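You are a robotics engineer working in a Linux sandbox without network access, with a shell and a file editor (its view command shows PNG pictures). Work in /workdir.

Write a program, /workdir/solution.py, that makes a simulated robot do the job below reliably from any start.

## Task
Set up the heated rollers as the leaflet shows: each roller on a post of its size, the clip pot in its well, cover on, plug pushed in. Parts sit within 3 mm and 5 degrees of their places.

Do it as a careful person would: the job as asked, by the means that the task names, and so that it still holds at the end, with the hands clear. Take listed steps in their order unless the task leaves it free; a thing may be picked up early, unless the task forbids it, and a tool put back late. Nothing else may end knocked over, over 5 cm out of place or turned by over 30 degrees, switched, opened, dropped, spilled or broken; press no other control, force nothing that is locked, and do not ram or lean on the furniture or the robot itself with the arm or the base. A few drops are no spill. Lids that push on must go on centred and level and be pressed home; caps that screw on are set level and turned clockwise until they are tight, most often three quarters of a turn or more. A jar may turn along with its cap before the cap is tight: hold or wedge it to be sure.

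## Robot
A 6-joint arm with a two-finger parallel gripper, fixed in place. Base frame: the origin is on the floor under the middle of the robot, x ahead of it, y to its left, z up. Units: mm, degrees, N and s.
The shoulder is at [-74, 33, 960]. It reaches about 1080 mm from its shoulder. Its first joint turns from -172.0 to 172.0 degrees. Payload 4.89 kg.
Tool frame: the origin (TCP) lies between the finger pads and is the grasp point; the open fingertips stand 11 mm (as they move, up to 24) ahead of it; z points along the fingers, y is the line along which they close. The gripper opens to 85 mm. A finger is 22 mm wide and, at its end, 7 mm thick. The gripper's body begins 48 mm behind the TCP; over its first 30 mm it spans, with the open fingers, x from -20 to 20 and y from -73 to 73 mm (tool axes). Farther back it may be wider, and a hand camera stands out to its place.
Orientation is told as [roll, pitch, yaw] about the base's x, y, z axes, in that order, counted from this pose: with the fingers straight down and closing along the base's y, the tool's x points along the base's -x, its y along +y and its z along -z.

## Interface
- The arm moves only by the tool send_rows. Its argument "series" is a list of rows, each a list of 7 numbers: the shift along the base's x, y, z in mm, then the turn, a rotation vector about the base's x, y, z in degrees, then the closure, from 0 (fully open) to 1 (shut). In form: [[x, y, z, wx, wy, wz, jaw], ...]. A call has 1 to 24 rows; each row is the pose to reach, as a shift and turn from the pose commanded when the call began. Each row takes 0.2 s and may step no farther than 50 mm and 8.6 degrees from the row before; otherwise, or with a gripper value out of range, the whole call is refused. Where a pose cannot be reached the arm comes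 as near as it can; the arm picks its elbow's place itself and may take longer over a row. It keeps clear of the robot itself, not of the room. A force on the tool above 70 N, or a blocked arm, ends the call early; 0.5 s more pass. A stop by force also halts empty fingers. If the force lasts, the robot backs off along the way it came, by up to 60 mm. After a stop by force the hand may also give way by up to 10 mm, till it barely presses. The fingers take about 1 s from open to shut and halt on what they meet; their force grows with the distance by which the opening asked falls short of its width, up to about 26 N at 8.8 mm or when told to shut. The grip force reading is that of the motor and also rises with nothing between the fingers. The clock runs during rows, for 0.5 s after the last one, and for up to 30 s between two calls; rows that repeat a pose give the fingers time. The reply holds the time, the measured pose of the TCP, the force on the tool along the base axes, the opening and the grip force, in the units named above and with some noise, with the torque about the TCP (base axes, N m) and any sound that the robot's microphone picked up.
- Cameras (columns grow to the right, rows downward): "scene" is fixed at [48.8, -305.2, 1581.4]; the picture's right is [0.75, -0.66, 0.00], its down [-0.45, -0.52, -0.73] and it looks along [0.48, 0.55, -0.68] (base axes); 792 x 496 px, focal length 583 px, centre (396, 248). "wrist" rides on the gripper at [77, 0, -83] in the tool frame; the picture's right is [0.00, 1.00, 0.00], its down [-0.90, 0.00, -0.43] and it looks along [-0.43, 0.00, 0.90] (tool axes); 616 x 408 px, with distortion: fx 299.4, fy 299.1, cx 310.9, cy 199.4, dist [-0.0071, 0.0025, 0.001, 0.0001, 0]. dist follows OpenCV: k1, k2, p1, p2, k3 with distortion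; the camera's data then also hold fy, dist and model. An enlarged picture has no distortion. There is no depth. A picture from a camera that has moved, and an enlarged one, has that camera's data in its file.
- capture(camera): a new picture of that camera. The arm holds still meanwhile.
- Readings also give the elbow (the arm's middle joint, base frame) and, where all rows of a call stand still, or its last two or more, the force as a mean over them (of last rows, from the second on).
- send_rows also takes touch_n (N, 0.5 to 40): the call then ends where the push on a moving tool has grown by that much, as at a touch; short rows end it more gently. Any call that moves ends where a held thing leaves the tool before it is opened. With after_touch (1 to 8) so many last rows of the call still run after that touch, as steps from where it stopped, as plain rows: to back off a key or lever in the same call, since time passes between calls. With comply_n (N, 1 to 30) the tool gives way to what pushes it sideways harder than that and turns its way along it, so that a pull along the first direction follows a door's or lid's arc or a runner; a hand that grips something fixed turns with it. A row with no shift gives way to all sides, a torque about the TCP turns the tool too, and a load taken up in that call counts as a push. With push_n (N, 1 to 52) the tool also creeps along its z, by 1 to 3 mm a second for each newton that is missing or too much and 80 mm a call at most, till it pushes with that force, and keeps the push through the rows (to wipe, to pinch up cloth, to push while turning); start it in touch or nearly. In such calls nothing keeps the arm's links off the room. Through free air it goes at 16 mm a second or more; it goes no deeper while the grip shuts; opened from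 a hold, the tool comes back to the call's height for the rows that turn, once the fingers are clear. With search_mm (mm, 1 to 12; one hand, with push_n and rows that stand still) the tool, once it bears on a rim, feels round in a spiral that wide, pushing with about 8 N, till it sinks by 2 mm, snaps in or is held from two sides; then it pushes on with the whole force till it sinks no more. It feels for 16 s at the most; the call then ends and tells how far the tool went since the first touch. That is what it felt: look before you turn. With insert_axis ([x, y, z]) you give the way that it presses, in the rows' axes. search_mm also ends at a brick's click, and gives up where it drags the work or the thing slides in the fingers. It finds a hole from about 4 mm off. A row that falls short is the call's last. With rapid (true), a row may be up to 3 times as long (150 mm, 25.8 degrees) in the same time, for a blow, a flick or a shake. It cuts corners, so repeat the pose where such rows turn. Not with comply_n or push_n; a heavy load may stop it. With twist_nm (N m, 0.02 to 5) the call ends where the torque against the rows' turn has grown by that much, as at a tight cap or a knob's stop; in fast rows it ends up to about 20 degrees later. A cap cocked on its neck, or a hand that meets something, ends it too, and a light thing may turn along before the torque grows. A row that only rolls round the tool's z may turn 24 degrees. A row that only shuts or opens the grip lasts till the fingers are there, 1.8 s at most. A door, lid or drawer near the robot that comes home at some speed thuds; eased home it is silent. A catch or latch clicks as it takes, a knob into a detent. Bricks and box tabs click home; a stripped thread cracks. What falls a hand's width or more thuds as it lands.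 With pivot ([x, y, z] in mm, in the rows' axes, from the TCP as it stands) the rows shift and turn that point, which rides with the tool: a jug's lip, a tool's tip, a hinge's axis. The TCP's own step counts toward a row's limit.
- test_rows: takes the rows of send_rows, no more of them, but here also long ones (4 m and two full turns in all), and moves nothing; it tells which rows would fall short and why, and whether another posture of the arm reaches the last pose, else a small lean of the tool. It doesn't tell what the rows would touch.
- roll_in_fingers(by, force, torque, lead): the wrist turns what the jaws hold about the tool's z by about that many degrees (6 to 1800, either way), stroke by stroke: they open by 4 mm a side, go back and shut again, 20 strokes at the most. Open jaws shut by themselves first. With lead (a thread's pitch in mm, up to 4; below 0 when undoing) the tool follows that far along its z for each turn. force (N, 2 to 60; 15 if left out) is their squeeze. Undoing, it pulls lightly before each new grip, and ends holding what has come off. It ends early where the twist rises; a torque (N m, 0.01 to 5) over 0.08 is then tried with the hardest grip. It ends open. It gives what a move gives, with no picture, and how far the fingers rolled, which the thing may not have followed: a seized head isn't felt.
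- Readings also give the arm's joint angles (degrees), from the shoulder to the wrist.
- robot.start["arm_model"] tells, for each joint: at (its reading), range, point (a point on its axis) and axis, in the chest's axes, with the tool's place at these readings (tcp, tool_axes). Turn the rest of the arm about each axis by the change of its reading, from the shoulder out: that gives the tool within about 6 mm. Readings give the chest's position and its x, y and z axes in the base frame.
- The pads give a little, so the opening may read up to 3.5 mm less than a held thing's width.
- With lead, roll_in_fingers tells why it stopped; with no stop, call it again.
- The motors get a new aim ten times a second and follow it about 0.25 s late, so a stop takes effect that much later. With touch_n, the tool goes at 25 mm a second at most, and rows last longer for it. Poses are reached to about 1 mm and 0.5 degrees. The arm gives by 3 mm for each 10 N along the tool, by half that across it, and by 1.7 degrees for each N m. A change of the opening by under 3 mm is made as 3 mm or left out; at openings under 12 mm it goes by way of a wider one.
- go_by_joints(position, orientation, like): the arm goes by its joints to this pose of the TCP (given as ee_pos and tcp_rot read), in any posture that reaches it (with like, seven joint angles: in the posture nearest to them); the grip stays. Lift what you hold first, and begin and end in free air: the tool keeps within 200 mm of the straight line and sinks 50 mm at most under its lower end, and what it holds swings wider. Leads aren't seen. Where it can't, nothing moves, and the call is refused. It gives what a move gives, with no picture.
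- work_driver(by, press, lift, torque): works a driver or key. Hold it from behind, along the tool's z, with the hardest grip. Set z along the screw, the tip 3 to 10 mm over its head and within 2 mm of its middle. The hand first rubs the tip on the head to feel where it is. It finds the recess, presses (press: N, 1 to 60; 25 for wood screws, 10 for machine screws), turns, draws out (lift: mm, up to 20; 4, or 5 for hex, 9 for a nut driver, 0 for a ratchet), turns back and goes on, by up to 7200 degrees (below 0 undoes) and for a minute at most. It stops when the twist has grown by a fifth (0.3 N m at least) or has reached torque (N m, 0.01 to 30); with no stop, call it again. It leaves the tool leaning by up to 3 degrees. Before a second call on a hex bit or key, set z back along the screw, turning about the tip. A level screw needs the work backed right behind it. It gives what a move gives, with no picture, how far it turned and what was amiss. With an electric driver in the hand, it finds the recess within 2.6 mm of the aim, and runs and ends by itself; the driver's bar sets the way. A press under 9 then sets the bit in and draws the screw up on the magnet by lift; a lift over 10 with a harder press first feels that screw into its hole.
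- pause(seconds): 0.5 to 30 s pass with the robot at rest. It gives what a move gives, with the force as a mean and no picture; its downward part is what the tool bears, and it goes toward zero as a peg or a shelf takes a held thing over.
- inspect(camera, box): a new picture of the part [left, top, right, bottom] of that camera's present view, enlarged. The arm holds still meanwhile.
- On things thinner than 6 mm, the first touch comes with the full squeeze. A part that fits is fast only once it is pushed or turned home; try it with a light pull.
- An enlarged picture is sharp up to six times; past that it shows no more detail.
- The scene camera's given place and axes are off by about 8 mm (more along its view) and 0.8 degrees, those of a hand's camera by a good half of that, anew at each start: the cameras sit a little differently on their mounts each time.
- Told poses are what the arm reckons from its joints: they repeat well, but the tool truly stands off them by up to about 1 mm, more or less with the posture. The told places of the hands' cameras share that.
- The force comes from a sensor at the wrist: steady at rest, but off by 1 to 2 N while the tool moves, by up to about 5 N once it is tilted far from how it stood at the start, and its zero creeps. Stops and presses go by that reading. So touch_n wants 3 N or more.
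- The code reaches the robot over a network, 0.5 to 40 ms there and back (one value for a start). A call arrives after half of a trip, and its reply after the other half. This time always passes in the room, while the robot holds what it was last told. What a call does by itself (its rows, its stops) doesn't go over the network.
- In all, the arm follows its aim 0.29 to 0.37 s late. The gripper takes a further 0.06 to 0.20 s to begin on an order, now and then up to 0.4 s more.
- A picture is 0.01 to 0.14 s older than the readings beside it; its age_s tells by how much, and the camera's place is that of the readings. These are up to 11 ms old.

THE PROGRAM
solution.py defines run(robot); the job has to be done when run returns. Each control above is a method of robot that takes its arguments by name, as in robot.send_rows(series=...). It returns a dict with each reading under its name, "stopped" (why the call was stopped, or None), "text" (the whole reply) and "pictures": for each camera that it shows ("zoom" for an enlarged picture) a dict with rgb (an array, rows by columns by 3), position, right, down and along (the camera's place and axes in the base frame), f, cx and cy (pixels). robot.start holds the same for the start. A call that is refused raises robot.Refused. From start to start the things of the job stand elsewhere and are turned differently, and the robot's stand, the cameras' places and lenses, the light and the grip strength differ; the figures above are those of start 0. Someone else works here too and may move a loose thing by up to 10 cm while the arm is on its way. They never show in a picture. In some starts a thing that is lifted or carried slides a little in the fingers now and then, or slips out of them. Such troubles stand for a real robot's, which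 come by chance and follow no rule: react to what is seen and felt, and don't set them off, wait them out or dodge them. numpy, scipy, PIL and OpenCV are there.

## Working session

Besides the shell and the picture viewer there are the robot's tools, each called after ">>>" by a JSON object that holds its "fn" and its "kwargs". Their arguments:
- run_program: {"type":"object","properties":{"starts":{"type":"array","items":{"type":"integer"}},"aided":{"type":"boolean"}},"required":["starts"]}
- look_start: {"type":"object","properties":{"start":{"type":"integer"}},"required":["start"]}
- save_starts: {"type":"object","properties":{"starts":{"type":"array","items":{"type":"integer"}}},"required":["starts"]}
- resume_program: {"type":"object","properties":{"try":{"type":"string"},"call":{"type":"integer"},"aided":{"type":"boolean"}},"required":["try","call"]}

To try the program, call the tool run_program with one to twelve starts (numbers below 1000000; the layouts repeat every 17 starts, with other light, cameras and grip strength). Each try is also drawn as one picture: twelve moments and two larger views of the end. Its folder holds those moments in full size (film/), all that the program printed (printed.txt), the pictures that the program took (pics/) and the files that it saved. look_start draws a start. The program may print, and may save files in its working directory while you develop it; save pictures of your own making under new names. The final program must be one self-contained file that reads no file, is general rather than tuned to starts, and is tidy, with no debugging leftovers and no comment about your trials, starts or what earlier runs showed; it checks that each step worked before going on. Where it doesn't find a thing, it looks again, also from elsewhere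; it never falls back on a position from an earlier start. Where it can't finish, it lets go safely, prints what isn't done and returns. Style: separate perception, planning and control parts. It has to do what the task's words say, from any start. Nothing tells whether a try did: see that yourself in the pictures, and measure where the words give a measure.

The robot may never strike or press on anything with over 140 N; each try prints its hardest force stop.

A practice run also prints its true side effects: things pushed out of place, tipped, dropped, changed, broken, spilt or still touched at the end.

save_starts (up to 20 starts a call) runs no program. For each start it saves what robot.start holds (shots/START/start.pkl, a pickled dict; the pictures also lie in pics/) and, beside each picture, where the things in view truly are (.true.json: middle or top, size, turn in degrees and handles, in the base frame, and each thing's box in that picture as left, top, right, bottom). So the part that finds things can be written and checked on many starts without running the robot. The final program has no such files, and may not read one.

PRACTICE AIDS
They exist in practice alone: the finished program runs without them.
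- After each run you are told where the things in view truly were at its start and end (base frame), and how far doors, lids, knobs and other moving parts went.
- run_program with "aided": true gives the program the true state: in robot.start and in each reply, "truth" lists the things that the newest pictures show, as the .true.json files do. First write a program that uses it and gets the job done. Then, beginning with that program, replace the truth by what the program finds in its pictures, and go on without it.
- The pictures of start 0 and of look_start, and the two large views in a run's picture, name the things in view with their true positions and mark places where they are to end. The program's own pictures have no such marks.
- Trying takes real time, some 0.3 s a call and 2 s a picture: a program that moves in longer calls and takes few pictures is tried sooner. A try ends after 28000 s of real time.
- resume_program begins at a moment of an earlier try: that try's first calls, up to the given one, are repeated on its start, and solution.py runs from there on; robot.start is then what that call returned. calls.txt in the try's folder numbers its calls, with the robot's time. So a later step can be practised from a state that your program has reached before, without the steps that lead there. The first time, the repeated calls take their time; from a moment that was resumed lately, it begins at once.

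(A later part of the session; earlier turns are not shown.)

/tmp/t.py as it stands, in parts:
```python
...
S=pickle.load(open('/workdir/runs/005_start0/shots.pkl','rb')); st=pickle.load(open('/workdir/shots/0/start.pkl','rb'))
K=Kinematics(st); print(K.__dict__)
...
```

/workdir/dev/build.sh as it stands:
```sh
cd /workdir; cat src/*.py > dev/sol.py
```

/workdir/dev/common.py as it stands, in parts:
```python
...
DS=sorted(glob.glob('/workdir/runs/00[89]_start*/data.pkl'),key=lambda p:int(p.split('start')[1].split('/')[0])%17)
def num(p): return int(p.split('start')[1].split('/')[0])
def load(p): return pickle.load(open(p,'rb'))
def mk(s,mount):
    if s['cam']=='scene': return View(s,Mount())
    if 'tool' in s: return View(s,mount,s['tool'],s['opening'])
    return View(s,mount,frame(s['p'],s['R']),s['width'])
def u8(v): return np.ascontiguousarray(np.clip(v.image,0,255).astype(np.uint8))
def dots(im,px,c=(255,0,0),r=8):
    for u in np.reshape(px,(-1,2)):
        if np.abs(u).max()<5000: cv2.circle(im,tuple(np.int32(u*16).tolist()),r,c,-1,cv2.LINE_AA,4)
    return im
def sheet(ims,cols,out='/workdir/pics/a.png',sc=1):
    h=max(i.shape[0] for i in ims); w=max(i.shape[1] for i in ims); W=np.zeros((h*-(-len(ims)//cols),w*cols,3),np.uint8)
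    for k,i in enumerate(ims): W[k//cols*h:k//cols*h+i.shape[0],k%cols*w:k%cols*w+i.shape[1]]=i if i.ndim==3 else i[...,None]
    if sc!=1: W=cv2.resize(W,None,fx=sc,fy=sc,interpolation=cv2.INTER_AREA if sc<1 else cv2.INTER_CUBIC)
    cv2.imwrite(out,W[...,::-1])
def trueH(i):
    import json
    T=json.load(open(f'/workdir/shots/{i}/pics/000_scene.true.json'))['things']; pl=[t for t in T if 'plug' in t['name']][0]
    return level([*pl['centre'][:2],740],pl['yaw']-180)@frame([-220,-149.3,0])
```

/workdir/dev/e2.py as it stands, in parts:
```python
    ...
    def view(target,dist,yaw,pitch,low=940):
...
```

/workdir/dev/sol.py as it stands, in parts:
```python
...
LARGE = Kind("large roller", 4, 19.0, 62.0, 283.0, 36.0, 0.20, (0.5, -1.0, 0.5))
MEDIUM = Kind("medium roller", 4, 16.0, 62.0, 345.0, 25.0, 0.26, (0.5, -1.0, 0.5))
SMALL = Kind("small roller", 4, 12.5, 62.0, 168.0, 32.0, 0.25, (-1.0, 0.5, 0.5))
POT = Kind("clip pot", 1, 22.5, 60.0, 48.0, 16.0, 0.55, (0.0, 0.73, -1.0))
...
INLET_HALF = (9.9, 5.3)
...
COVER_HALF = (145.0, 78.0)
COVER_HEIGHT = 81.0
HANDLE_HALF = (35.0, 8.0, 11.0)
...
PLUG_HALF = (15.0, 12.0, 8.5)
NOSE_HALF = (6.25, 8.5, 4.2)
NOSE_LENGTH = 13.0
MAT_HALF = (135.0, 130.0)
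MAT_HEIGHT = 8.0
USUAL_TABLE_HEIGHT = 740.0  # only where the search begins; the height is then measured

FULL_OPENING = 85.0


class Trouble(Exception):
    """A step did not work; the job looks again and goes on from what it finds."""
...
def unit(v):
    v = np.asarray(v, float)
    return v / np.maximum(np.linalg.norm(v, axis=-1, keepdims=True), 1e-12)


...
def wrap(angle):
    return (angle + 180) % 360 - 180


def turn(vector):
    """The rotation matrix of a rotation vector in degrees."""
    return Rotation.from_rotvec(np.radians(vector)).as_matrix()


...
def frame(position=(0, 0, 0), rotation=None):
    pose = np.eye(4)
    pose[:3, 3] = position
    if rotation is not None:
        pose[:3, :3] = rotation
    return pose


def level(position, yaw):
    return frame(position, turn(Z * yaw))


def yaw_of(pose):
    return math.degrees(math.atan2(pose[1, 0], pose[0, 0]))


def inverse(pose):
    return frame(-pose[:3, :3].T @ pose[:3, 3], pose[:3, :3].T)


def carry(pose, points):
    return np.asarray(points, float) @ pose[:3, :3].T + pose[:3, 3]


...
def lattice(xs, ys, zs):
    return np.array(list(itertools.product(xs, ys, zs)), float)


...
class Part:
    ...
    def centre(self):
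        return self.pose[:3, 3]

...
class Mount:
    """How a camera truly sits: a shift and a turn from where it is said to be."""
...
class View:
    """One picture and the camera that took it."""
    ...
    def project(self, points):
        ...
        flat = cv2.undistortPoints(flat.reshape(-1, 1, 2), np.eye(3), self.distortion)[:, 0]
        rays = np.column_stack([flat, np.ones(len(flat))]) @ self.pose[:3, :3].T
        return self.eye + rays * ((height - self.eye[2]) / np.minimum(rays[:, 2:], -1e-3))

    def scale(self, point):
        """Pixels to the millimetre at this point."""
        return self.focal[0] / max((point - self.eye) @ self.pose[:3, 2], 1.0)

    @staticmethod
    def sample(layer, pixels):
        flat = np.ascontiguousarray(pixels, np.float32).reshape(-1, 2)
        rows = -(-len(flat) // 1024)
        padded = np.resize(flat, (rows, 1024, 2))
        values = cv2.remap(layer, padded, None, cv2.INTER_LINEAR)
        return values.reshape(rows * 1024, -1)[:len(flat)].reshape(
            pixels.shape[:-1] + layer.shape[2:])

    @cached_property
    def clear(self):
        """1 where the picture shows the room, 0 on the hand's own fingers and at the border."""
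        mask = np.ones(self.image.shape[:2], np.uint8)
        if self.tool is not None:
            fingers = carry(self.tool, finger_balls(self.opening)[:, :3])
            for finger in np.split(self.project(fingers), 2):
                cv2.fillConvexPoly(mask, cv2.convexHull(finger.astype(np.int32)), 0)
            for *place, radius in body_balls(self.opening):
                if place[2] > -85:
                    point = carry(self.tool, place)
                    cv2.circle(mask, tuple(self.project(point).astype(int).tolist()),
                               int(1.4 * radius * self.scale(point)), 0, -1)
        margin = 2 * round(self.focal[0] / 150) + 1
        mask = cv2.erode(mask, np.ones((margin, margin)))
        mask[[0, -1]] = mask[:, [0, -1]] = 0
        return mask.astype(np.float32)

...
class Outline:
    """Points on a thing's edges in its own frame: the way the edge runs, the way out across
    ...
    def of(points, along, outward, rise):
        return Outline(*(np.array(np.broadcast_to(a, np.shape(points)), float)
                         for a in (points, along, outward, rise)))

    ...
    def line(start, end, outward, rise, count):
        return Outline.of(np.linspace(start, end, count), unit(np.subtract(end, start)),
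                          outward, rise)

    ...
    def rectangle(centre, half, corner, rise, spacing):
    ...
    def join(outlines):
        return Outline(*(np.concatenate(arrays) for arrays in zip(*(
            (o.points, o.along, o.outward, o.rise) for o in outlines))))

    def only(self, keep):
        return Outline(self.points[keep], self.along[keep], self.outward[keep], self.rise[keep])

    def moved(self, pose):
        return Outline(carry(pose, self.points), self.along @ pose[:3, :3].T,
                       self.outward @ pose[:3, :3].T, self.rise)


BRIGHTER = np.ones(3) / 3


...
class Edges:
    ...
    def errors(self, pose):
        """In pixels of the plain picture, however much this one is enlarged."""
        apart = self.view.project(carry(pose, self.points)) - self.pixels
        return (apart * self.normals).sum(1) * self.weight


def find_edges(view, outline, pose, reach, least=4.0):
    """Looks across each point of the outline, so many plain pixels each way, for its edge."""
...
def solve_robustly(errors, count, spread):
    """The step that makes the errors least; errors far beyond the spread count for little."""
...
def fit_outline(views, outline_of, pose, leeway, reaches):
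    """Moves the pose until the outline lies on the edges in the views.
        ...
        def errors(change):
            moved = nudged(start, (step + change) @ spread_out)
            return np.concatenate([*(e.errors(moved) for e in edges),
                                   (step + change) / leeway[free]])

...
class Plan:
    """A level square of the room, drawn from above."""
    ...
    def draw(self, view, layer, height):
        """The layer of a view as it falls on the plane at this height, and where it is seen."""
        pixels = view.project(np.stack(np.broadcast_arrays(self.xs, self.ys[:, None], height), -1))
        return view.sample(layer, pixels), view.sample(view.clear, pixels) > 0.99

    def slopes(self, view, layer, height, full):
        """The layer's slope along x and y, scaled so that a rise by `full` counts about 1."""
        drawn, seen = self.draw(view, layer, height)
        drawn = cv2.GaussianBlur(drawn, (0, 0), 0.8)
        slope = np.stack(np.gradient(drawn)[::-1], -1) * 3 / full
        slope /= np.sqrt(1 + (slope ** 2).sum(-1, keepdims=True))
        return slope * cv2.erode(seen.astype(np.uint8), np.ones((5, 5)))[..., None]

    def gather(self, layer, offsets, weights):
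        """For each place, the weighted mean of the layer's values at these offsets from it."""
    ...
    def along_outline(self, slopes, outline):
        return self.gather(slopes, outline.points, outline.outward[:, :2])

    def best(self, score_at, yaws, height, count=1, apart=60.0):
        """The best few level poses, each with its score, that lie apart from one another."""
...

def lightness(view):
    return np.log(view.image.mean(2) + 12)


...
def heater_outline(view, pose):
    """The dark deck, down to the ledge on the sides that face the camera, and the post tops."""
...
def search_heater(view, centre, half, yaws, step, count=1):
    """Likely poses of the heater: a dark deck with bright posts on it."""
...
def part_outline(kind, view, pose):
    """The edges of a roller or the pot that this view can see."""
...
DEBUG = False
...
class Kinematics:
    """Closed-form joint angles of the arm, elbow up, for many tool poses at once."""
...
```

```bash
cd /workdir/dev && cat > t_res.py <<'E'
from common import *
C=pickle.load(open('cal.pkl','rb'))
KN={'large':LARGE,'mediu':MEDIUM,'small':SMALL,'clip ':POT}
for p in DS:
    D=load(p); m=Mount(); m.error=C[p][1]; H=C[p][0]; out=[]
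    for s in D['shots']:
        if s['cam']=='scene' or s['tag'] not in('h0','h1','h2','s0','s1','s2','close','c0'): continue
        v=mk(s,m); E=[(find_edges(v,heater_outline(v,H),H,3),H)]
        for t in s['truth']:
            k=KN.get(t['name'][:5])
            if k and k is not POT and t['tilt']==0:
                P=frame(t['centre']); E.append((find_edges(v,part_outline(k,v,P),P,3,8),P))
        r=np.concatenate([e.errors(P) for e,P in E]); N=np.concatenate([e.normals for e,P in E])
        if len(r)<50: continue
        d=solve_robustly(lambda x:np.r_[r+N@x,x*.01],2,0.5); out.append(f"{s['tag']}({d[0]:.1f},{d[1]:.1f})")
    print(num(p),round(s['age_s'],2),' '.join(out))
E
python3 t_res.py
```

```text
34 0.03 h0(0.5,0.2) h1(-0.1,0.3) h2(0.3,0.0) s0(0.1,0.3) s1(0.0,0.2) s2(0.0,0.5) close(1.6,0.6) close(0.6,0.4) c0(0.0,-0.0)
35 0.04 h0(0.3,0.0) h1(0.3,0.1) h2(0.1,-0.1) s0(-0.1,0.0) s1(0.3,-0.1) s2(-0.3,0.5) close(0.6,0.2) c0(0.1,-0.1)
36 0.03 h0(1.0,-0.0) h1(0.6,0.7) h2(-0.1,-0.1) s0(0.1,-0.2) s1(0.9,0.5) s2(-0.6,-0.1) close(1.1,0.0) close(1.9,-1.4) c0(0.0,-0.2)
37 0.03 h0(1.0,0.5) h1(-0.1,0.3) h2(0.0,0.1) s0(-0.2,0.6) s1(-0.1,0.3) s2(0.2,0.7) close(0.1,1.0) close(0.4,1.0) c0(0.0,0.0)
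21 0.05 h0(1.3,0.3) h1(0.2,0.6) h2(0.0,-0.1) s0(0.3,0.2) s1(0.5,0.7) s2(0.4,-0.0) close(1.9,0.0) c0(0.1,-0.1)
39 0.02 h0(-0.1,0.5) h1(-0.0,0.1) h2(0.2,-0.0) s0(-0.5,0.4) s1(-0.5,-0.3) s2(0.0,0.9) close(-0.8,0.6) c0(0.1,-0.0)
40 0.05 h0(0.6,-0.1) h1(0.3,0.0) h2(0.1,-0.1) s0(-0.0,-0.3) s1(0.8,-0.2) s2(-1.0,0.2) close(1.8,-0.7) c0(-0.1,-0.2)
41 0.08 h0(-0.4,0.5) h1(-0.4,-0.2) h2(0.2,0.3) s0(-0.7,0.6) s1(-0.6,-0.5) s2(0.0,1.2) close(-0.4,2.1) close(0.1,1.8) close(-1.2,1.8) c0(0.0,-0.1)
42 0.05 h0(0.6,-0.1) h1(0.5,0.6) h2(-0.4,0.1) s0(-0.3,-0.3) s1(0.8,0.1) s2(-0.6,0.5) c0(0.2,-0.0)
43 0.02 h0(0.3,0.3) h1(0.1,0.4) h2(0.2,-0.1) s0(-0.2,0.3) s1(0.0,-0.0) s2(-0.1,0.5) close(-0.9,0.7) close(-1.6,0.2) c0(0.1,-0.0)
44 0.1 h0(0.7,0.5) h1(0.0,0.1) h2(0.0,0.1) s0(-0.3,-0.1) s1(0.4,-0.1) s2(-0.3,0.6) close(0.8,0.8) c0(-0.3,-0.3)
45 0.11 h0(2.2,-0.4) h1(1.2,1.9) h2(-0.0,-0.2) s0(0.4,-0.6) s1(2.0,1.2) s2(-0.6,-0.5) close(2.2,-0.7) close(3.2,-0.4) c0(0.2,0.1)
29 0.02 h0(1.6,0.3) h1(0.1,0.6) h2(0.1,0.1) s0(0.9,0.3) s1(0.1,1.0) s2(0.9,-0.4) close(2.4,1.6) close(1.5,1.6) close(1.1,1.4) c0(-0.1,-0.0)
31 0.03 h0(0.3,0.9) h1(-0.1,0.0) h2(0.0,-0.1) s0(-1.0,0.9) s1(-0.6,-0.2) s2(-0.2,1.9) close(-3.0,1.3) close(-0.3,1.8) close(-3.8,0.5) close(-0.2,1.3) c0(0.2,0.1)
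50 0.04 h0(-0.0,-0.4) h1(0.4,-0.0) h2(-0.1,-0.0) s0(-0.6,-0.6) s1(0.9,-0.6) s2(-0.9,0.4) close(0.4,-1.4) close(-0.1,-1.1) close(0.9,-0.8) close(0.8,-2.0) c0(0.1,-0.1)
```

```bash
cd /workdir/dev && cat > t_leaf.py <<'E'
from common import *
from scipy.optimize import least_squares
C=pickle.load(open('cal.pkl','rb'))
s=load('../shots/0/start.pkl'); v=View(s['pictures']['scene'],Mount()); H=trueH(0)
h=search_heater(v,H[:3,3],60,np.arange(-96,-84,1),2.0)[0][0]; h,_=fit_outline([v],heater_outline,h,(10,10,0,0,0,5),(3,2))
px=np.array([(437,60),(613,128),(543,273),(390,175)])
def corners(p):
    x,y,yaw,w,l,lean=p; F=level((x,y,0),yaw); up=np.array([0,math.sin(math.radians(lean)),math.cos(math.radians(lean))])*l
    return carry(F,[-w*X+up,w*X+up,w*X,-w*X])
r=least_squares(lambda p:(v.project(carry(h,corners(p)))-px).ravel(),[0,250,0,200,300,25]); print(r.x,r.fun)
def outl(p,n=20):
    c=corners(p); mid=c.mean(0); return Outline.join([Outline.line(.95*c[i]+.05*c[(i+1)%4],.05*c[i]+.95*c[(i+1)%4],unit((c[i]+c[(i+1)%4])/2-mid),-Z,n) for i in range(4)])
ims=[]
for p in DS:
    D=load(p); m=Mount(); m.error=C[p][1]; H=C[p][0]
    vs=[mk(s,m) for s in D['shots'] if s['cam']=='wrist' and s['f']<400]; q=r.x.copy()
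    for reach in (12,8,5,3,2):
        o=outl(q); E=[find_edges(v,o,H,reach) for v in vs]; I=[[np.flatnonzero((o.points==pt).all(1))[0] for pt in e.points] for e in E]
        f=least_squares(lambda x:np.concatenate([((e.view.project(carry(H,outl(x).points[i]))-e.pixels)*e.normals).sum(1) for e,i in zip(E,I) if len(i)]+[(x-r.x)/30]),q,loss='cauchy',f_scale=reach/4); q=f.x
    print(num(p),q,len(f.fun),np.median(abs(f.fun)).round(2))
    v=mk(D['shots'][6],None); ims.append(dots(u8(v),v.project(carry(H,outl(q).points)),r=16))
sheet(ims[1:5],2)
E
python3 t_leaf.py
```

```text
[-40.05 250.03   3.98 220.44 299.15  30.65] [ 0.06 -3.3   0.63  3.2  -0.43 -3.15 -0.37  3.15]
34 [-34.13 238.87   5.24 217.17 299.14  24.78] 148 0.24
35 [ -1.22 244.12  10.02 224.91 299.15  76.03] 117 0.26
36 [-45.82 261.63  -6.69 252.38 299.27  61.56] 37 0.55
37 [-60.68 275.85   2.92 210.82 299.21  26.23] 147 0.36
21 [-35.94 247.09   3.55 210.35 299.12  26.75] 167 0.39
39 [-54.09 246.24   8.57 215.22 299.54 201.47] 85 0.57
40 [-26.29 235.32   1.31 205.61 299.37  41.93] 107 0.46
41 [-47.   274.96   4.06 215.61 299.24  10.47] 104 0.4
42 [-40.76 244.26   5.76 221.64 299.14  27.67] 128 0.27
43 [-48.86 232.06   8.04 210.35 299.21  26.32] 142 0.24
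44 [-31.12 232.88  -1.2  205.32 299.38  26.94] 179 0.38
45 [ -4.48 244.4   12.25 215.13 300.09  67.56] 67 0.37
29 [-45.69 228.11   2.82 212.39 298.83  26.31] 153 0.57
31 [-50.42 274.42  -0.19 210.19 299.17  24.48] 152 0.28
50 [-22.2  235.73  -0.96 211.76 299.03  45.75] 152 0.32
```

```bash
cd /workdir/dev && cat > t_v.py <<'E'
from common import *
S5=load('../runs/005_start0/shots.pkl'); S7=load('../runs/007_start0/shots.pkl'); S6=load('../runs/006_start0/shots.pkl')
sheet([s['rgb'] for s in (S5[16],S5[17],S5[19],S5[14],S7[12],S7[13],S7[14],S7[15],S7[16])],3)
for s in S7[12:]: print(s['tag'],s['p'],s['f'],s['width'])
E
python3 t_v.py
```

```text
pre [712.7  90.3 950. ] 597.1 44.9
held [721.2  90.4 800. ] 898.6 24.0
held [586.9 118.5 782.4] 597.1 24.0
held [587.6 142.2 782.7] 597.1 24.0
placed [586.4 122.4 836.8] 597.1 40.1
placed [552.5 151.1 915.3] 898.2 40.1
```

View /workdir/pics/a.png

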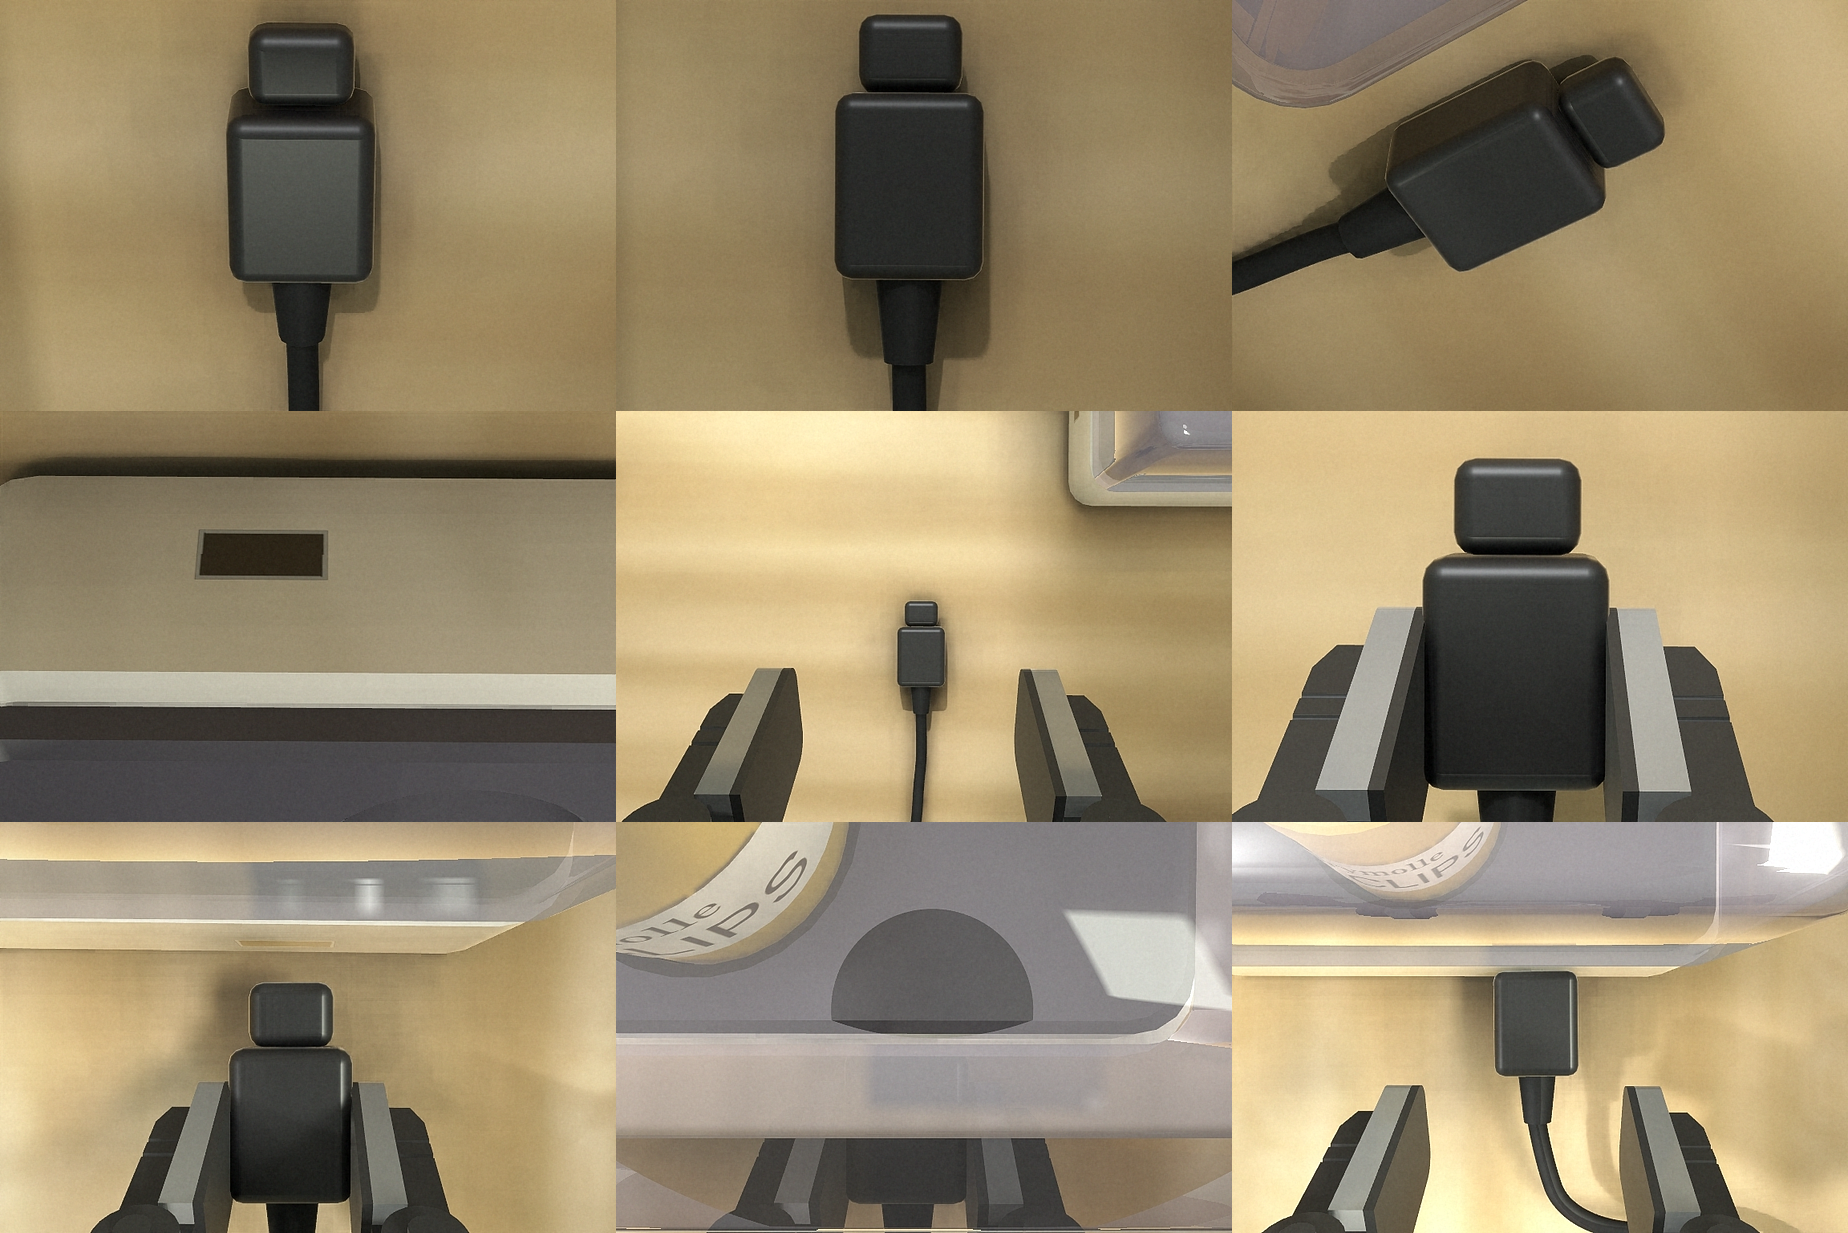

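```bash
cd /workdir && python3 - <<'E'
s=open('src/c1_view.py').read()
s=s.replace('''    @staticmethod
    def join(outlines):''','''    @staticmethod
    def box(centre, half, rounding, rise, eye, spacing, corner=0.0):
        """The silhouette of a box with rounded edges; rounder upright corners are left out."""
        core, eye = np.subtract(half, rounding), eye - centre
        lines = [Outline.of(np.zeros((0, 3)), X, Y, rise)]
        for axis, p, q in itertools.product(range(2 if corner else 3), (1, -1), (1, -1)):
            along, first, second = np.roll(np.eye(3), -axis, 0) * np.array([[1], [p], [q]])
            middle = (first + second) * core
            if ((eye - middle) @ first > rounding) != ((eye - middle) @ second > rounding):
                out = unit(np.cross(along, eye - middle))
                out *= np.sign(out @ (first + second))
                middle = centre + middle + rounding * out
                reach = (core[axis] - corner - 0.5) * along
                lines.append(Outline.line(middle - reach, middle + reach, out, rise,
                                          max(3, round(2 * core[axis] / spacing))))
        return Outline.join(lines)

    @staticmethod
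    def join(outlines):''')
s=s.replace('''def lightness(view):''','''def contrast_across(views, layer_of, outline, poses, offset, full):
    """For each pose: how well a layer rises across the outline, from -1 to 1."""
    turned = poses[:, :3, :3].transpose(0, 2, 1)
    sides = [(outline.points + side * offset * outline.outward) @ turned + poses[:, None, :3, 3]
             for side in (1, -1)]
    total, count = np.zeros((2, len(poses)))
    for view in views:
        sigma = max(0.5, 0.4 * offset * view.scale(sides[0][0, 0]))
        layer = np.dstack([cv2.GaussianBlur(layer_of(view), (0, 0), min(sigma, 10)), view.clear])
        outside, inside = (view.sample(layer, view.project(points)) for points in sides)
        seen = np.minimum(outside[..., 1], inside[..., 1]) > 0.99
        total += (np.tanh((outside[..., 0] - inside[..., 0]) / full) * seen).sum(1)
        count += seen.sum(1)
    return total / np.maximum(count, len(outline.points) * 0.6)


def poses_about(pose, xs, ys, yaws):
    grid = lattice(xs, ys, yaws)
    poses = np.tile(np.eye(4), (len(grid), 1, 1))
    poses[:, :2, 3], poses[:, :3, :3] = grid[:, :2], turn(grid[:, 2:] * Z)
    return pose @ poses


def span(reach, step):
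    return np.arange(-reach, reach + step / 2, step)


def warmth(view):
    """High on wood, low on what is white, grey or clear."""
    return np.log((view.image[..., 0] + 12) / (view.image[..., 2] + 12))


def lightness(view):''')
s=s.replace("BRIGHTER = np.ones(3) / 3","BRIGHTER = np.ones(3) / 3\nWARMER = np.array([0.7, 0.0, -0.7])")
open('src/c1_view.py','w').write(s)
s=open('src/a_head.py').read()
s=s.replace("MAT_HEIGHT = 8.0\n","MAT_HEIGHT = 8.0\n\n# Leaflet frame: origin in the middle of its foot, y the way it leans.\nLEAFLET_SIZE = (420.0, 297.0)\nLEAFLET_LEAN = 25.5\n\n")
open('src/a_head.py','w').write(s)
E
cat > src/c4_things.py <<'E'


def handle_outline(view, pose):
    return Outline.box(Z * (COVER_HEIGHT + HANDLE_HALF[2]), HANDLE_HALF, 3.0, BRIGHTER,
                       carry(inverse(pose), view.eye), 2.5)


def cover_outline(view, pose):
    half = (*COVER_HALF, COVER_HEIGHT / 2)
    shell = Outline.box(Z * half[2], half, 2.0, WARMER, carry(inverse(pose), view.eye), 12.0, 14.0)
    return Outline.join([handle_outline(view, pose), shell])


def search_cover(view, centre, half):
    """The pose of a cover that stands level at the height of the centre, and how well it fits."""
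    plan = Plan(centre, half, 3.0)
    edge = plan.slopes(view, lightness(view), centre[2] + COVER_HEIGHT + HANDLE_HALF[2] + 4, 0.25)
    rim = Plan(centre, half, 3.0).slopes(
        view, cv2.GaussianBlur(warmth(view), (0, 0), 3), centre[2] + COVER_HEIGHT * 0.7, 0.05)
    handle = Outline.rectangle(np.zeros(3), np.add(HANDLE_HALF[:2], 1), 3, BRIGHTER, 5.0)
    shell = Outline.rectangle(np.zeros(3), np.add(COVER_HALF, 3), 14, WARMER, 25.0)

    def score_at(pose):
        return (plan.along_outline(edge, handle.moved(pose))
                + plan.along_outline(rim, shell.moved(pose)))

    fits = [fit_outline([view], cover_outline, pose, (8, 8, 0, 0, 0, 5), (6, 4, 2, 1.5))
            for pose, _ in plan.best(score_at, range(0, 180, 4), centre[2], 4, 30.0)]
    return max(fits, key=lambda fit: fit[1])


def plug_outline(view, pose):
    eye = carry(inverse(pose), view.eye)
    body = Outline.box(np.zeros(3), PLUG_HALF, 2.8, BRIGHTER, eye, 1.5)
    nose = Outline.box(X * (PLUG_HALF[0] + NOSE_LENGTH - NOSE_HALF[0]), NOSE_HALF, 2.8, BRIGHTER,
                       eye, 1.5)
    at_end = np.abs(body.outward[:, 0]) > 0.3
    joined = np.where(body.points[:, 0] > 0, NOSE_HALF[1] + 2, 6.5)
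    return Outline.join([body.only(~at_end | (np.abs(body.points[:, 1]) > joined)),
                         nose.only(nose.outward[:, 0] > -0.3)])


def search_plug(view, centre, half):
    """The pose of a plug that lies flat at the height of the centre, and how well it fits."""
    plan = Plan(centre, half, 2.0)
    light, seen = plan.draw(view, lightness(view), centre[2] + PLUG_HALF[2] + 2)
    dark = (np.tanh((cv2.blur(light, (41, 41)) - light - 0.4) / 0.2) * seen)[..., None]
    inside = np.concatenate([lattice((-11, -4, 4, 11), (-8, 0, 8), (0,)),
                             lattice((20, 25), (-5, 0, 5), (0,)), lattice((-20, -27), (0,), (0,))])
    outside = np.concatenate([lattice((-10, 0, 10), (-19, 19), (0,)),
                              lattice((-25, 26), (-14, 14), (0,)),
                              lattice((36, 42), (-5, 0, 5), (0,)), lattice((-28,), (-9, 9), (0,))])
    points = np.concatenate([inside, outside])
    weights = np.repeat([1.0, -1.0], [len(inside), len(outside)])[:, None]
    found = plan.best(lambda pose: plan.gather(dark, carry(pose, points), weights),
                      range(0, 360, 6), centre[2] + PLUG_HALF[2], 3, 30.0)
    fits = [fit_outline([view], plug_outline, pose, (4, 4, 0, 0, 0, 6), (4, 2, 1.5))
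            for pose, score in found if score > 0.55]
    return max(fits, key=lambda fit: fit[1], default=(None, 0.0))


def inlet_outline(view, pose):
    """The inlet's rim, in a frame with its z out of the heater's end and its y up."""
    return Outline.rectangle(np.zeros(3), INLET_HALF, 1.5, BRIGHTER, 1.2)


def find_mat(views, heater):
    """The mat beyond the heater's end, or None."""
    outline = Outline.rectangle(Z * MAT_HEIGHT / 2, MAT_HALF, 8, WARMER, 40.0)
    poses = poses_about(heater @ frame((-320, 30, 0)), span(100, 10), span(120, 10), span(44, 4))
    scores = contrast_across(views, warmth, outline, poses, 10.0, 0.2)

    def silhouette_of(view, pose):
        return Outline.box(Z * MAT_HEIGHT / 2, (*MAT_HALF, MAT_HEIGHT / 2), 1.0, WARMER,
                           carry(inverse(pose), view.eye), 10.0, 6.0)

    pose, share = fit_outline(views, silhouette_of, poses[scores.argmax()], (10, 10, 0, 0, 0, 5),
                              (8, 5, 3, 2))
    if DEBUG: print('mat', scores.max(), share)
    return pose if scores.max() > 0.3 else None


def leaflet_corners():
    width, height = LEAFLET_SIZE
    up = turn(-X * LEAFLET_LEAN) @ Z * height
    return np.array([-X * width / 2, X * width / 2, X * width / 2 + up, -X * width / 2 + up])


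def find_leaflet(views, heater):
    """The leaflet that stands behind the heater, or None."""
    corners = leaflet_corners()
    outline = Outline.join([
        Outline.line(0.95 * a + 0.05 * b, 0.05 * a + 0.95 * b, unit((a + b) / 2 - corners.mean(0)),
                     -Z, count)
        for a, b, count in zip(corners, np.roll(corners, -1, 0), (12, 8, 4, 8))])
    poses = poses_about(heater @ frame((-20, 250, 0)), span(120, 8), span(90, 6), span(20, 2))
    scores = contrast_across(views, lambda view: 0.3 * -lightness(view) + warmth(view), outline,
                             poses, 8.0, 0.25)
    pose, share = fit_outline(views, lambda view, pose: outline, poses[scores.argmax()],
                              (8, 8, 0, 1.5, 0, 3), (6, 4, 2))
    if DEBUG: print('leaflet', scores.max(), share)
    return pose if scores.max() > 0.3 else None
E
cd dev; cat > t_things.py <<'E'
from common import *
import sol; sol.DEBUG=True
C=pickle.load(open('cal.pkl','rb')); ims=[]
for p in DS:
    D=load(p); m=Mount(); m.error=C[p][1]; H=C[p][0]; S={s['tag']:s for s in D['shots']}; t0=time.time()
    vs=[mk(S[k],m) for k in('h0','h1','h2','s0','s1','s2','c0')]
    rel=lambda P:'None' if P is None else f"{(inverse(H)@P)[:3,3]} {yaw_of(inverse(H)@P):.1f}"
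    M=find_mat(vs[3:6],H); t1=time.time(); L=find_leaflet(vs[:6],H); t2=time.time()
    cv,q=search_cover(vs[6],carry(H,(330,0,0)),300); t3=time.time(); pl,qp=search_plug(vs[6],carry(H,(250,100,0)),220); t4=time.time()
    T={t['name']:t for s in D['shots'] for t in s['truth']}; tc=T['roller cover']; tp=T['heater plug']
    print(num(p),'mat',rel(M),'leaf',rel(L),'cover',cv[:2,3]-tc['centre'][:2],round(wrap(2*(yaw_of(cv)-tc['yaw']))/2,1),round(q,2),'plug',rel(pl),round(qp,2),np.diff([t0,t1,t2,t3,t4]))
E
python3 t_things.py | paste - - - | sed 's/\(\.[0-9][0-9]\)[0-9]*/\1/g'
```

```text
mat 0.80 0.72	leaflet 0.92 0.87	34 mat [-314.75   50.42    0.  ] -0.0 leaf [-27.37 239.43   0.  ] 5.2 cover [ 0.47 -0.34] -0.5 0.73 plug [219.92 155.42   8.5 ] -89.4 0.91 [0.15 0.47 0.13 0.06]
mat 0.77 0.75	leaflet 0.95 0.91	35 mat [-314.58   50.19    0.  ] -0.0 leaf [  6.03 245.13   0.  ] 10.0 cover [-0.33 -0.09] 0.0 0.77 plug [219.89 155.12   8.5 ] -89.6 0.96 [0.12 0.4  0.13 0.05]
mat 0.88 0.80	leaflet 0.66 0.63	36 mat [-314.79   50.31    0.  ] -0.0 leaf [-76.31 281.91   0.  ] 0.8 cover [-0.52 -0.06] 0.5 0.73 plug [219.94 155.24   8.5 ] -89.9 0.93 [0.11 0.4  0.13 0.05]
mat 0.82 0.78	leaflet 0.93 0.75	37 mat [-314.95   50.61    0.  ] -0.1 leaf [-60.74 275.57   0.  ] 3.0 cover [ 0.16 -0.57] -0.3 0.67 plug [220.27 155.49   8.5 ] -90.1 0.93 [0.11 0.39 0.13 0.05]
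mat 0.88 0.79	leaflet 0.83 0.76	21 mat [-314.89   50.75    0.  ] -0.1 leaf [-35.95 247.19   0.  ] 3.6 cover [0.59 0.14] -0.3 0.73 plug [219.98 155.76   8.5 ] -90.0 0.96 [0.11 0.4  0.13 0.06]
mat 0.87 0.87	leaflet 0.94 0.78	39 mat [-314.47   50.04    0.  ] -0.1 leaf [-62.11 215.73   0.  ] 1.1 cover [-0.01 -0.29] -0.0 0.72 plug [219.99 155.36   8.5 ] -89.8 0.93 [0.11 0.41 0.13 0.06]
mat 0.85 0.79	leaflet 0.81 0.70	40 mat [-305.58   48.77    0.  ] -0.4 leaf [  1.13 235.87   0.  ] 1.2 cover [-0.39 -1.09] 0.1 0.68 plug [220.54 155.28   8.5 ] -89.9 0.97 [0.11 0.42 0.14 0.06]
mat 0.81 0.66	leaflet 0.93 0.84	41 mat [-315.06   50.53    0.  ] -0.0 leaf [-111.2   269.98    0.  ] 4.2 cover [ 0.31 -0.8 ] 0.4 0.74 plug [220.24 155.54   8.5 ] -90.2 0.91 [0.11 0.41 0.14 0.05]
mat 0.86 0.78	leaflet 0.92 0.89	42 mat [-314.32   50.35    0.  ] -0.1 leaf [-52.13 243.03   0.  ] 5.7 cover [-0.66  0.88] -0.5 0.69 plug None 0.0 [0.11 0.41 0.13 0.05]
mat 0.83 0.77	leaflet 0.94 0.9	43 mat [-314.54   50.17    0.  ] 0.0 leaf [-49.1  231.98   0.  ] 8.0 cover [0.87 0.45] 0.2 0.7 plug [219.83 155.4    8.5 ] -89.8 0.95 [0.11 0.41 0.13 0.05]
mat 0.86 0.73	leaflet 0.88 0.64	44 mat [-315.31   50.34    0.  ] 0.0 leaf [-26.65 232.63   0.  ] -1.3 cover [-1.14 -0.85] 0.1 0.71 plug [220.82 154.92   8.5 ] -90.5 0.97 [0.11 0.43 0.14 0.06]
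mat 0.78 0.66	leaflet 0.90 0.83	45 mat [-314.71   50.1     0.  ] 0.0 leaf [ -6.94 216.92   0.  ] 1.9 cover [0.78 1.27] 0.2 0.76 plug [219.79 155.6    8.5 ] -89.7 0.82 [0.11 0.43 0.13 0.06]
mat 0.81 0.64	leaflet 0.94 0.84	29 mat [-315.07   50.31    0.  ] 0.1 leaf [-48.85 222.77   0.  ] 0.8 cover [0.09 0.37] 0.1 0.66 plug [220.68 155.42   8.5 ] -89.7 0.95 [0.11 0.43 0.13 0.05]
mat 0.88 0.76	leaflet 0.93 0.89	31 mat [-314.87   50.58    0.  ] -0.0 leaf [-50.28 274.25   0.  ] -0.1 cover [ 1.29 -1.23] 0.1 0.72 plug [219.75 156.     8.5 ] -89.9 0.92 [0.11 0.43 0.14 0.06]
mat 0.89 0.75	leaflet 0.92 0.81	50 mat [-314.26   50.13    0.  ] -0.0 leaf [-18.28 235.53   0.  ] -1.0 cover [-0.71  0.75] -0.2 0.76 plug [219.72 155.18   8.5 ] -89.4 0.97 [0.11 0.41 0.14 0.05]
```

```bash
cd /workdir
tail -45 runs/007_start0/printed.txt | cut -c1-200; cd dev; python3 - <<'E'
from common import *
import json
for i in range(17):
    H=trueH(i); T=json.load(open(f'../shots/{i}/pics/000_scene.true.json'))['things']; s=load(f'../shots/{i}/start.pkl'); K=Kinematics(s)
    c=[t for t in T if 'cover' in t['name']][0]; p=np.array(c['centre'])-K.origin
    print(i,H[:2,3],round(yaw_of(H)),'cover',carry(inverse(H),c['centre'])[:2],round(np.hypot(*p[:2])),round(wrap(2*(c['yaw']-math.degrees(math.atan2(p[1],p[0]))))/2),'plug',round(np.hypot(*(carry(H,(220,155,0))-K.origin)[:2])),'far post',round(max(np.hypot(*(carry(H,(x,46,0))-K.origin)[:2]) for x in(55,-113))),K.origin)
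E
```

```text
   truth clip pot [708.0, 521.0, 778.0] -90.0 0
   truth clip pot [708.0, 521.0, 778.0] -90.0 0
   truth clip pot [708.0, 521.0, 778.0] -90.0 0
   truth clip pot [708.0, 521.0, 778.0] -90.0 0
   truth clip pot [708.0, 521.0, 778.0] -90.0 0
grip 13.7 [708.3, 521.1, 803.6] [0.0, 0.0, 0.0] F [-0.17, 0.02, -0.07] w 44.4 []
lift 16.5 [600.2, 500.0, 930.2] [0.0, 0.0, 0.0] F [0.2, 0.0, -0.6] w 44.4 []
in 23.0 [556.0, 201.8, 845.8] [0.2, 0.0, 89.9] F [-1.0, -0.1, 0.7] w 44.4 ['stopped in row 1: the force on the tool changed by as much as was aske']
   truth clip pot [556.0, 202.0, 820.0] 0.0 0
   truth roller cover [561.0, -45.0, 791.0] 2.0 0
grip 31.8 [561.3, -44.5, 848.1] [-0.1, 0.2, 2.2] F [0.19, -0.53, 0.26] w 16.1 []
lift 33.8 [560.8, -44.9, 999.8] [-0.1, 0.2, 2.3] F [-0.37, 0.08, -2.81] w 16.1 []
low 39.1 [555.3, 310.2, 914.7] [-0.4, 0.0, 90.4] F [-0.23, 0.18, -3.39] w 16.1 []
cover in 40.8 [555.3, 310.2, 898.1] [-0.3, 0.1, 90.4] F [-0.4, -0.1, -2.2] w 16.1 ['stopped in row 2: the force on the tool changed by as much as was aske']
   truth roller cover [555.0, 310.0, 842.0] 90.0 0
cover in 42.0 [555.2, 310.2, 898.1] [-0.3, 0.1, 90.4] F [-0.3, 0.3, -2.4] w 16.1 ['stopped in row 2: the force on the tool changed by as much as was aske']
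   truth roller cover [555.0, 310.0, 841.0] 90.0 0
   truth heater plug [704.0, 90.0, 748.0] 90.0 90
at 50.6 [720.5, 89.6, 766.8] [0.0, 25.1, 0.0] F [0.33, -1.49, 0.15] w 44.4 []
grip 52.0 [720.5, 89.6, 766.9] [0.0, 25.1, 0.0] F [-0.02, -1.35, 0.94] w 24.0 []
lift 53.4 [721.2, 90.4, 800.0] [0.0, 25.1, 0.0] F [-0.13, -1.31, 0.25] w 24.0 []
turn 57.9 [587.2, 119.1, 799.8] [-0.2, 25.0, -89.6] F [0.39, -1.76, -1.71] w 24.0 []
front 60.7 [586.9, 118.5, 782.4] [-0.2, 25.0, -89.6] F [0.21, -1.82, -1.44] w 24.0 []
   truth heater plug [587.0, 135.0, 764.0] 1.0 90
push 63.2 [586.6, 127.7, 782.2] [-0.2, 25.0, -89.6] F [0.26, -2.16, -1.44] w 24.0 []
push 64.4 [586.2, 128.5, 782.5] [-0.2, 25.0, -89.6] F [-1.36, -4.77, -0.89] w 24.0 []
push 65.6 [586.1, 129.8, 782.5] [-0.3, 25.0, -89.5] F [-2.56, -5.54, -1.18] w 24.0 []
push 66.9 [585.8, 132.0, 782.4] [-0.3, 24.9, -89.5] F [-2.14, -5.73, -1.43] w 24.0 []
push 68.1 [585.8, 133.0, 782.5] [-0.3, 24.9, -89.5] F [-2.18, -6.11, -1.51] w 24.0 []
push 69.3 [585.7, 133.9, 782.5] [-0.3, 24.8, -89.5] F [-2.22, -7.47, -1.6] w 24.0 []
push 70.5 [586.2, 134.7, 782.7] [-0.4, 24.7, -89.5] F [-4.08, -9.94, -1.5] w 24.0 []
push 71.8 [585.7, 135.5, 782.7] [-0.3, 24.6, -89.6] F [-2.64, -11.51, -1.94] w 24.0 []
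push 73.0 [585.9, 137.9, 782.7] [-0.4, 24.7, -89.5] F [-4.0, -9.46, -1.78] w 24.0 []
push 74.2 [586.0, 139.5, 782.6] [-0.3, 24.7, -89.6] F [-2.6, -9.76, -2.11] w 24.0 ['heard: snap']
push 75.4 [586.0, 139.6, 782.7] [-0.3, 24.6, -89.7] F [-3.16, -13.92, -2.27] w 24.0 []
push 76.7 [586.3, 140.3, 782.8] [-0.3, 24.4, -89.8] F [-3.52, -16.72, -2.62] w 24.0 []
push 77.9 [587.4, 141.8, 782.7] [-0.1, 24.4, -89.7] F [-0.32, -17.52, -3.85] w 24.0 []
push 79.1 [587.6, 142.2, 782.7] [-0.1, 24.4, -89.7] F [-0.53, -18.33, -3.75] w 24.0 []
   truth heater plug [587.0, 159.0, 764.0] 1.0 89
   truth roller heater [556.0, 312.0, 793.0] -89.0 0
   truth heater plug [587.0, 159.0, 764.0] 1.0 90
0 [554.7 310. ] -90 cover [355.    6.3] 503 7 plug 656 far post 687 [ 59.9  -0.3 960. ]
1 [604.7  10. ] -90 cover [390.    0.3] 664 28 plug 730 far post 603 [ 60.1   0.2 960. ]
2 [654.7  60. ] -90 cover [359.  -66.7] 607 -58 plug 767 far post 664 [ 60.    0.1 959.9]
3 [554.7 310. ] -90 cover [384.  -47.7] 453 17 plug 656 far post 687 [ 60.    0.  959.9]
4 [553.7 310. ] -90 cover [380.  -41.7] 457 6 plug 655 far post 686 [ 59.9  -0.2 960. ]
5 [554.7 160. ] -90 cover [350.   72.3] 598 27 plug 652 far post 606 [ 60.1   0.1 959.9]
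6 [554.7 160. ] -90 cover [342.  -61.7] 470 -52 plug 652 far post 606 [ 60.   -0.2 959.9]
7 [ 604.7 -490. ] -90 cover [348.   66.3] 1037 52 plug 997 far post 804 [ 60.    0.2 960. ]
8 [554.7 210. ] -90 cover [337.  -21.7] 490 -82 plug 650 far post 630 [ 60.1  -0.1 960.1]
9 [604.7  10. ] -90 cover [387.    2.3] 664 47 plug 731 far post 603 [ 59.9   0.1 960. ]
10 [553.7 310. ] -90 cover [325.  -51.7] 442 77 plug 655 far post 686 [ 60.    0.1 960. ]
11 [554.7 210. ] -90 cover [399.  -11.7] 519 24 plug 650 far post 630 [ 60.1   0.1 960.1]
12 [561.87 363.99] -45 cover [347.99 -39.5 ] 726 32 plug 831 far post 676 [ 59.8  -0.1 960. ]
13 [604.7 260. ] -90 cover [384.  -63.7] 497 43 plug 701 far post 698 [ 60.2   0.  959.9]
14 [654.7 260. ] -90 cover [339.  -42.7] 558 -63 plug 751 far post 741 [ 60.   0. 960.]
15 [603.7 360. ] -90 cover [380.    0.3] 544 -19 plug 713 far post 756 [ 59.9   0.1 960. ]
16 [554.7 360. ] -90 cover [398.   16.3] 512 -1 plug 665 far post 718 [ 60.    0.2 960.1]
```

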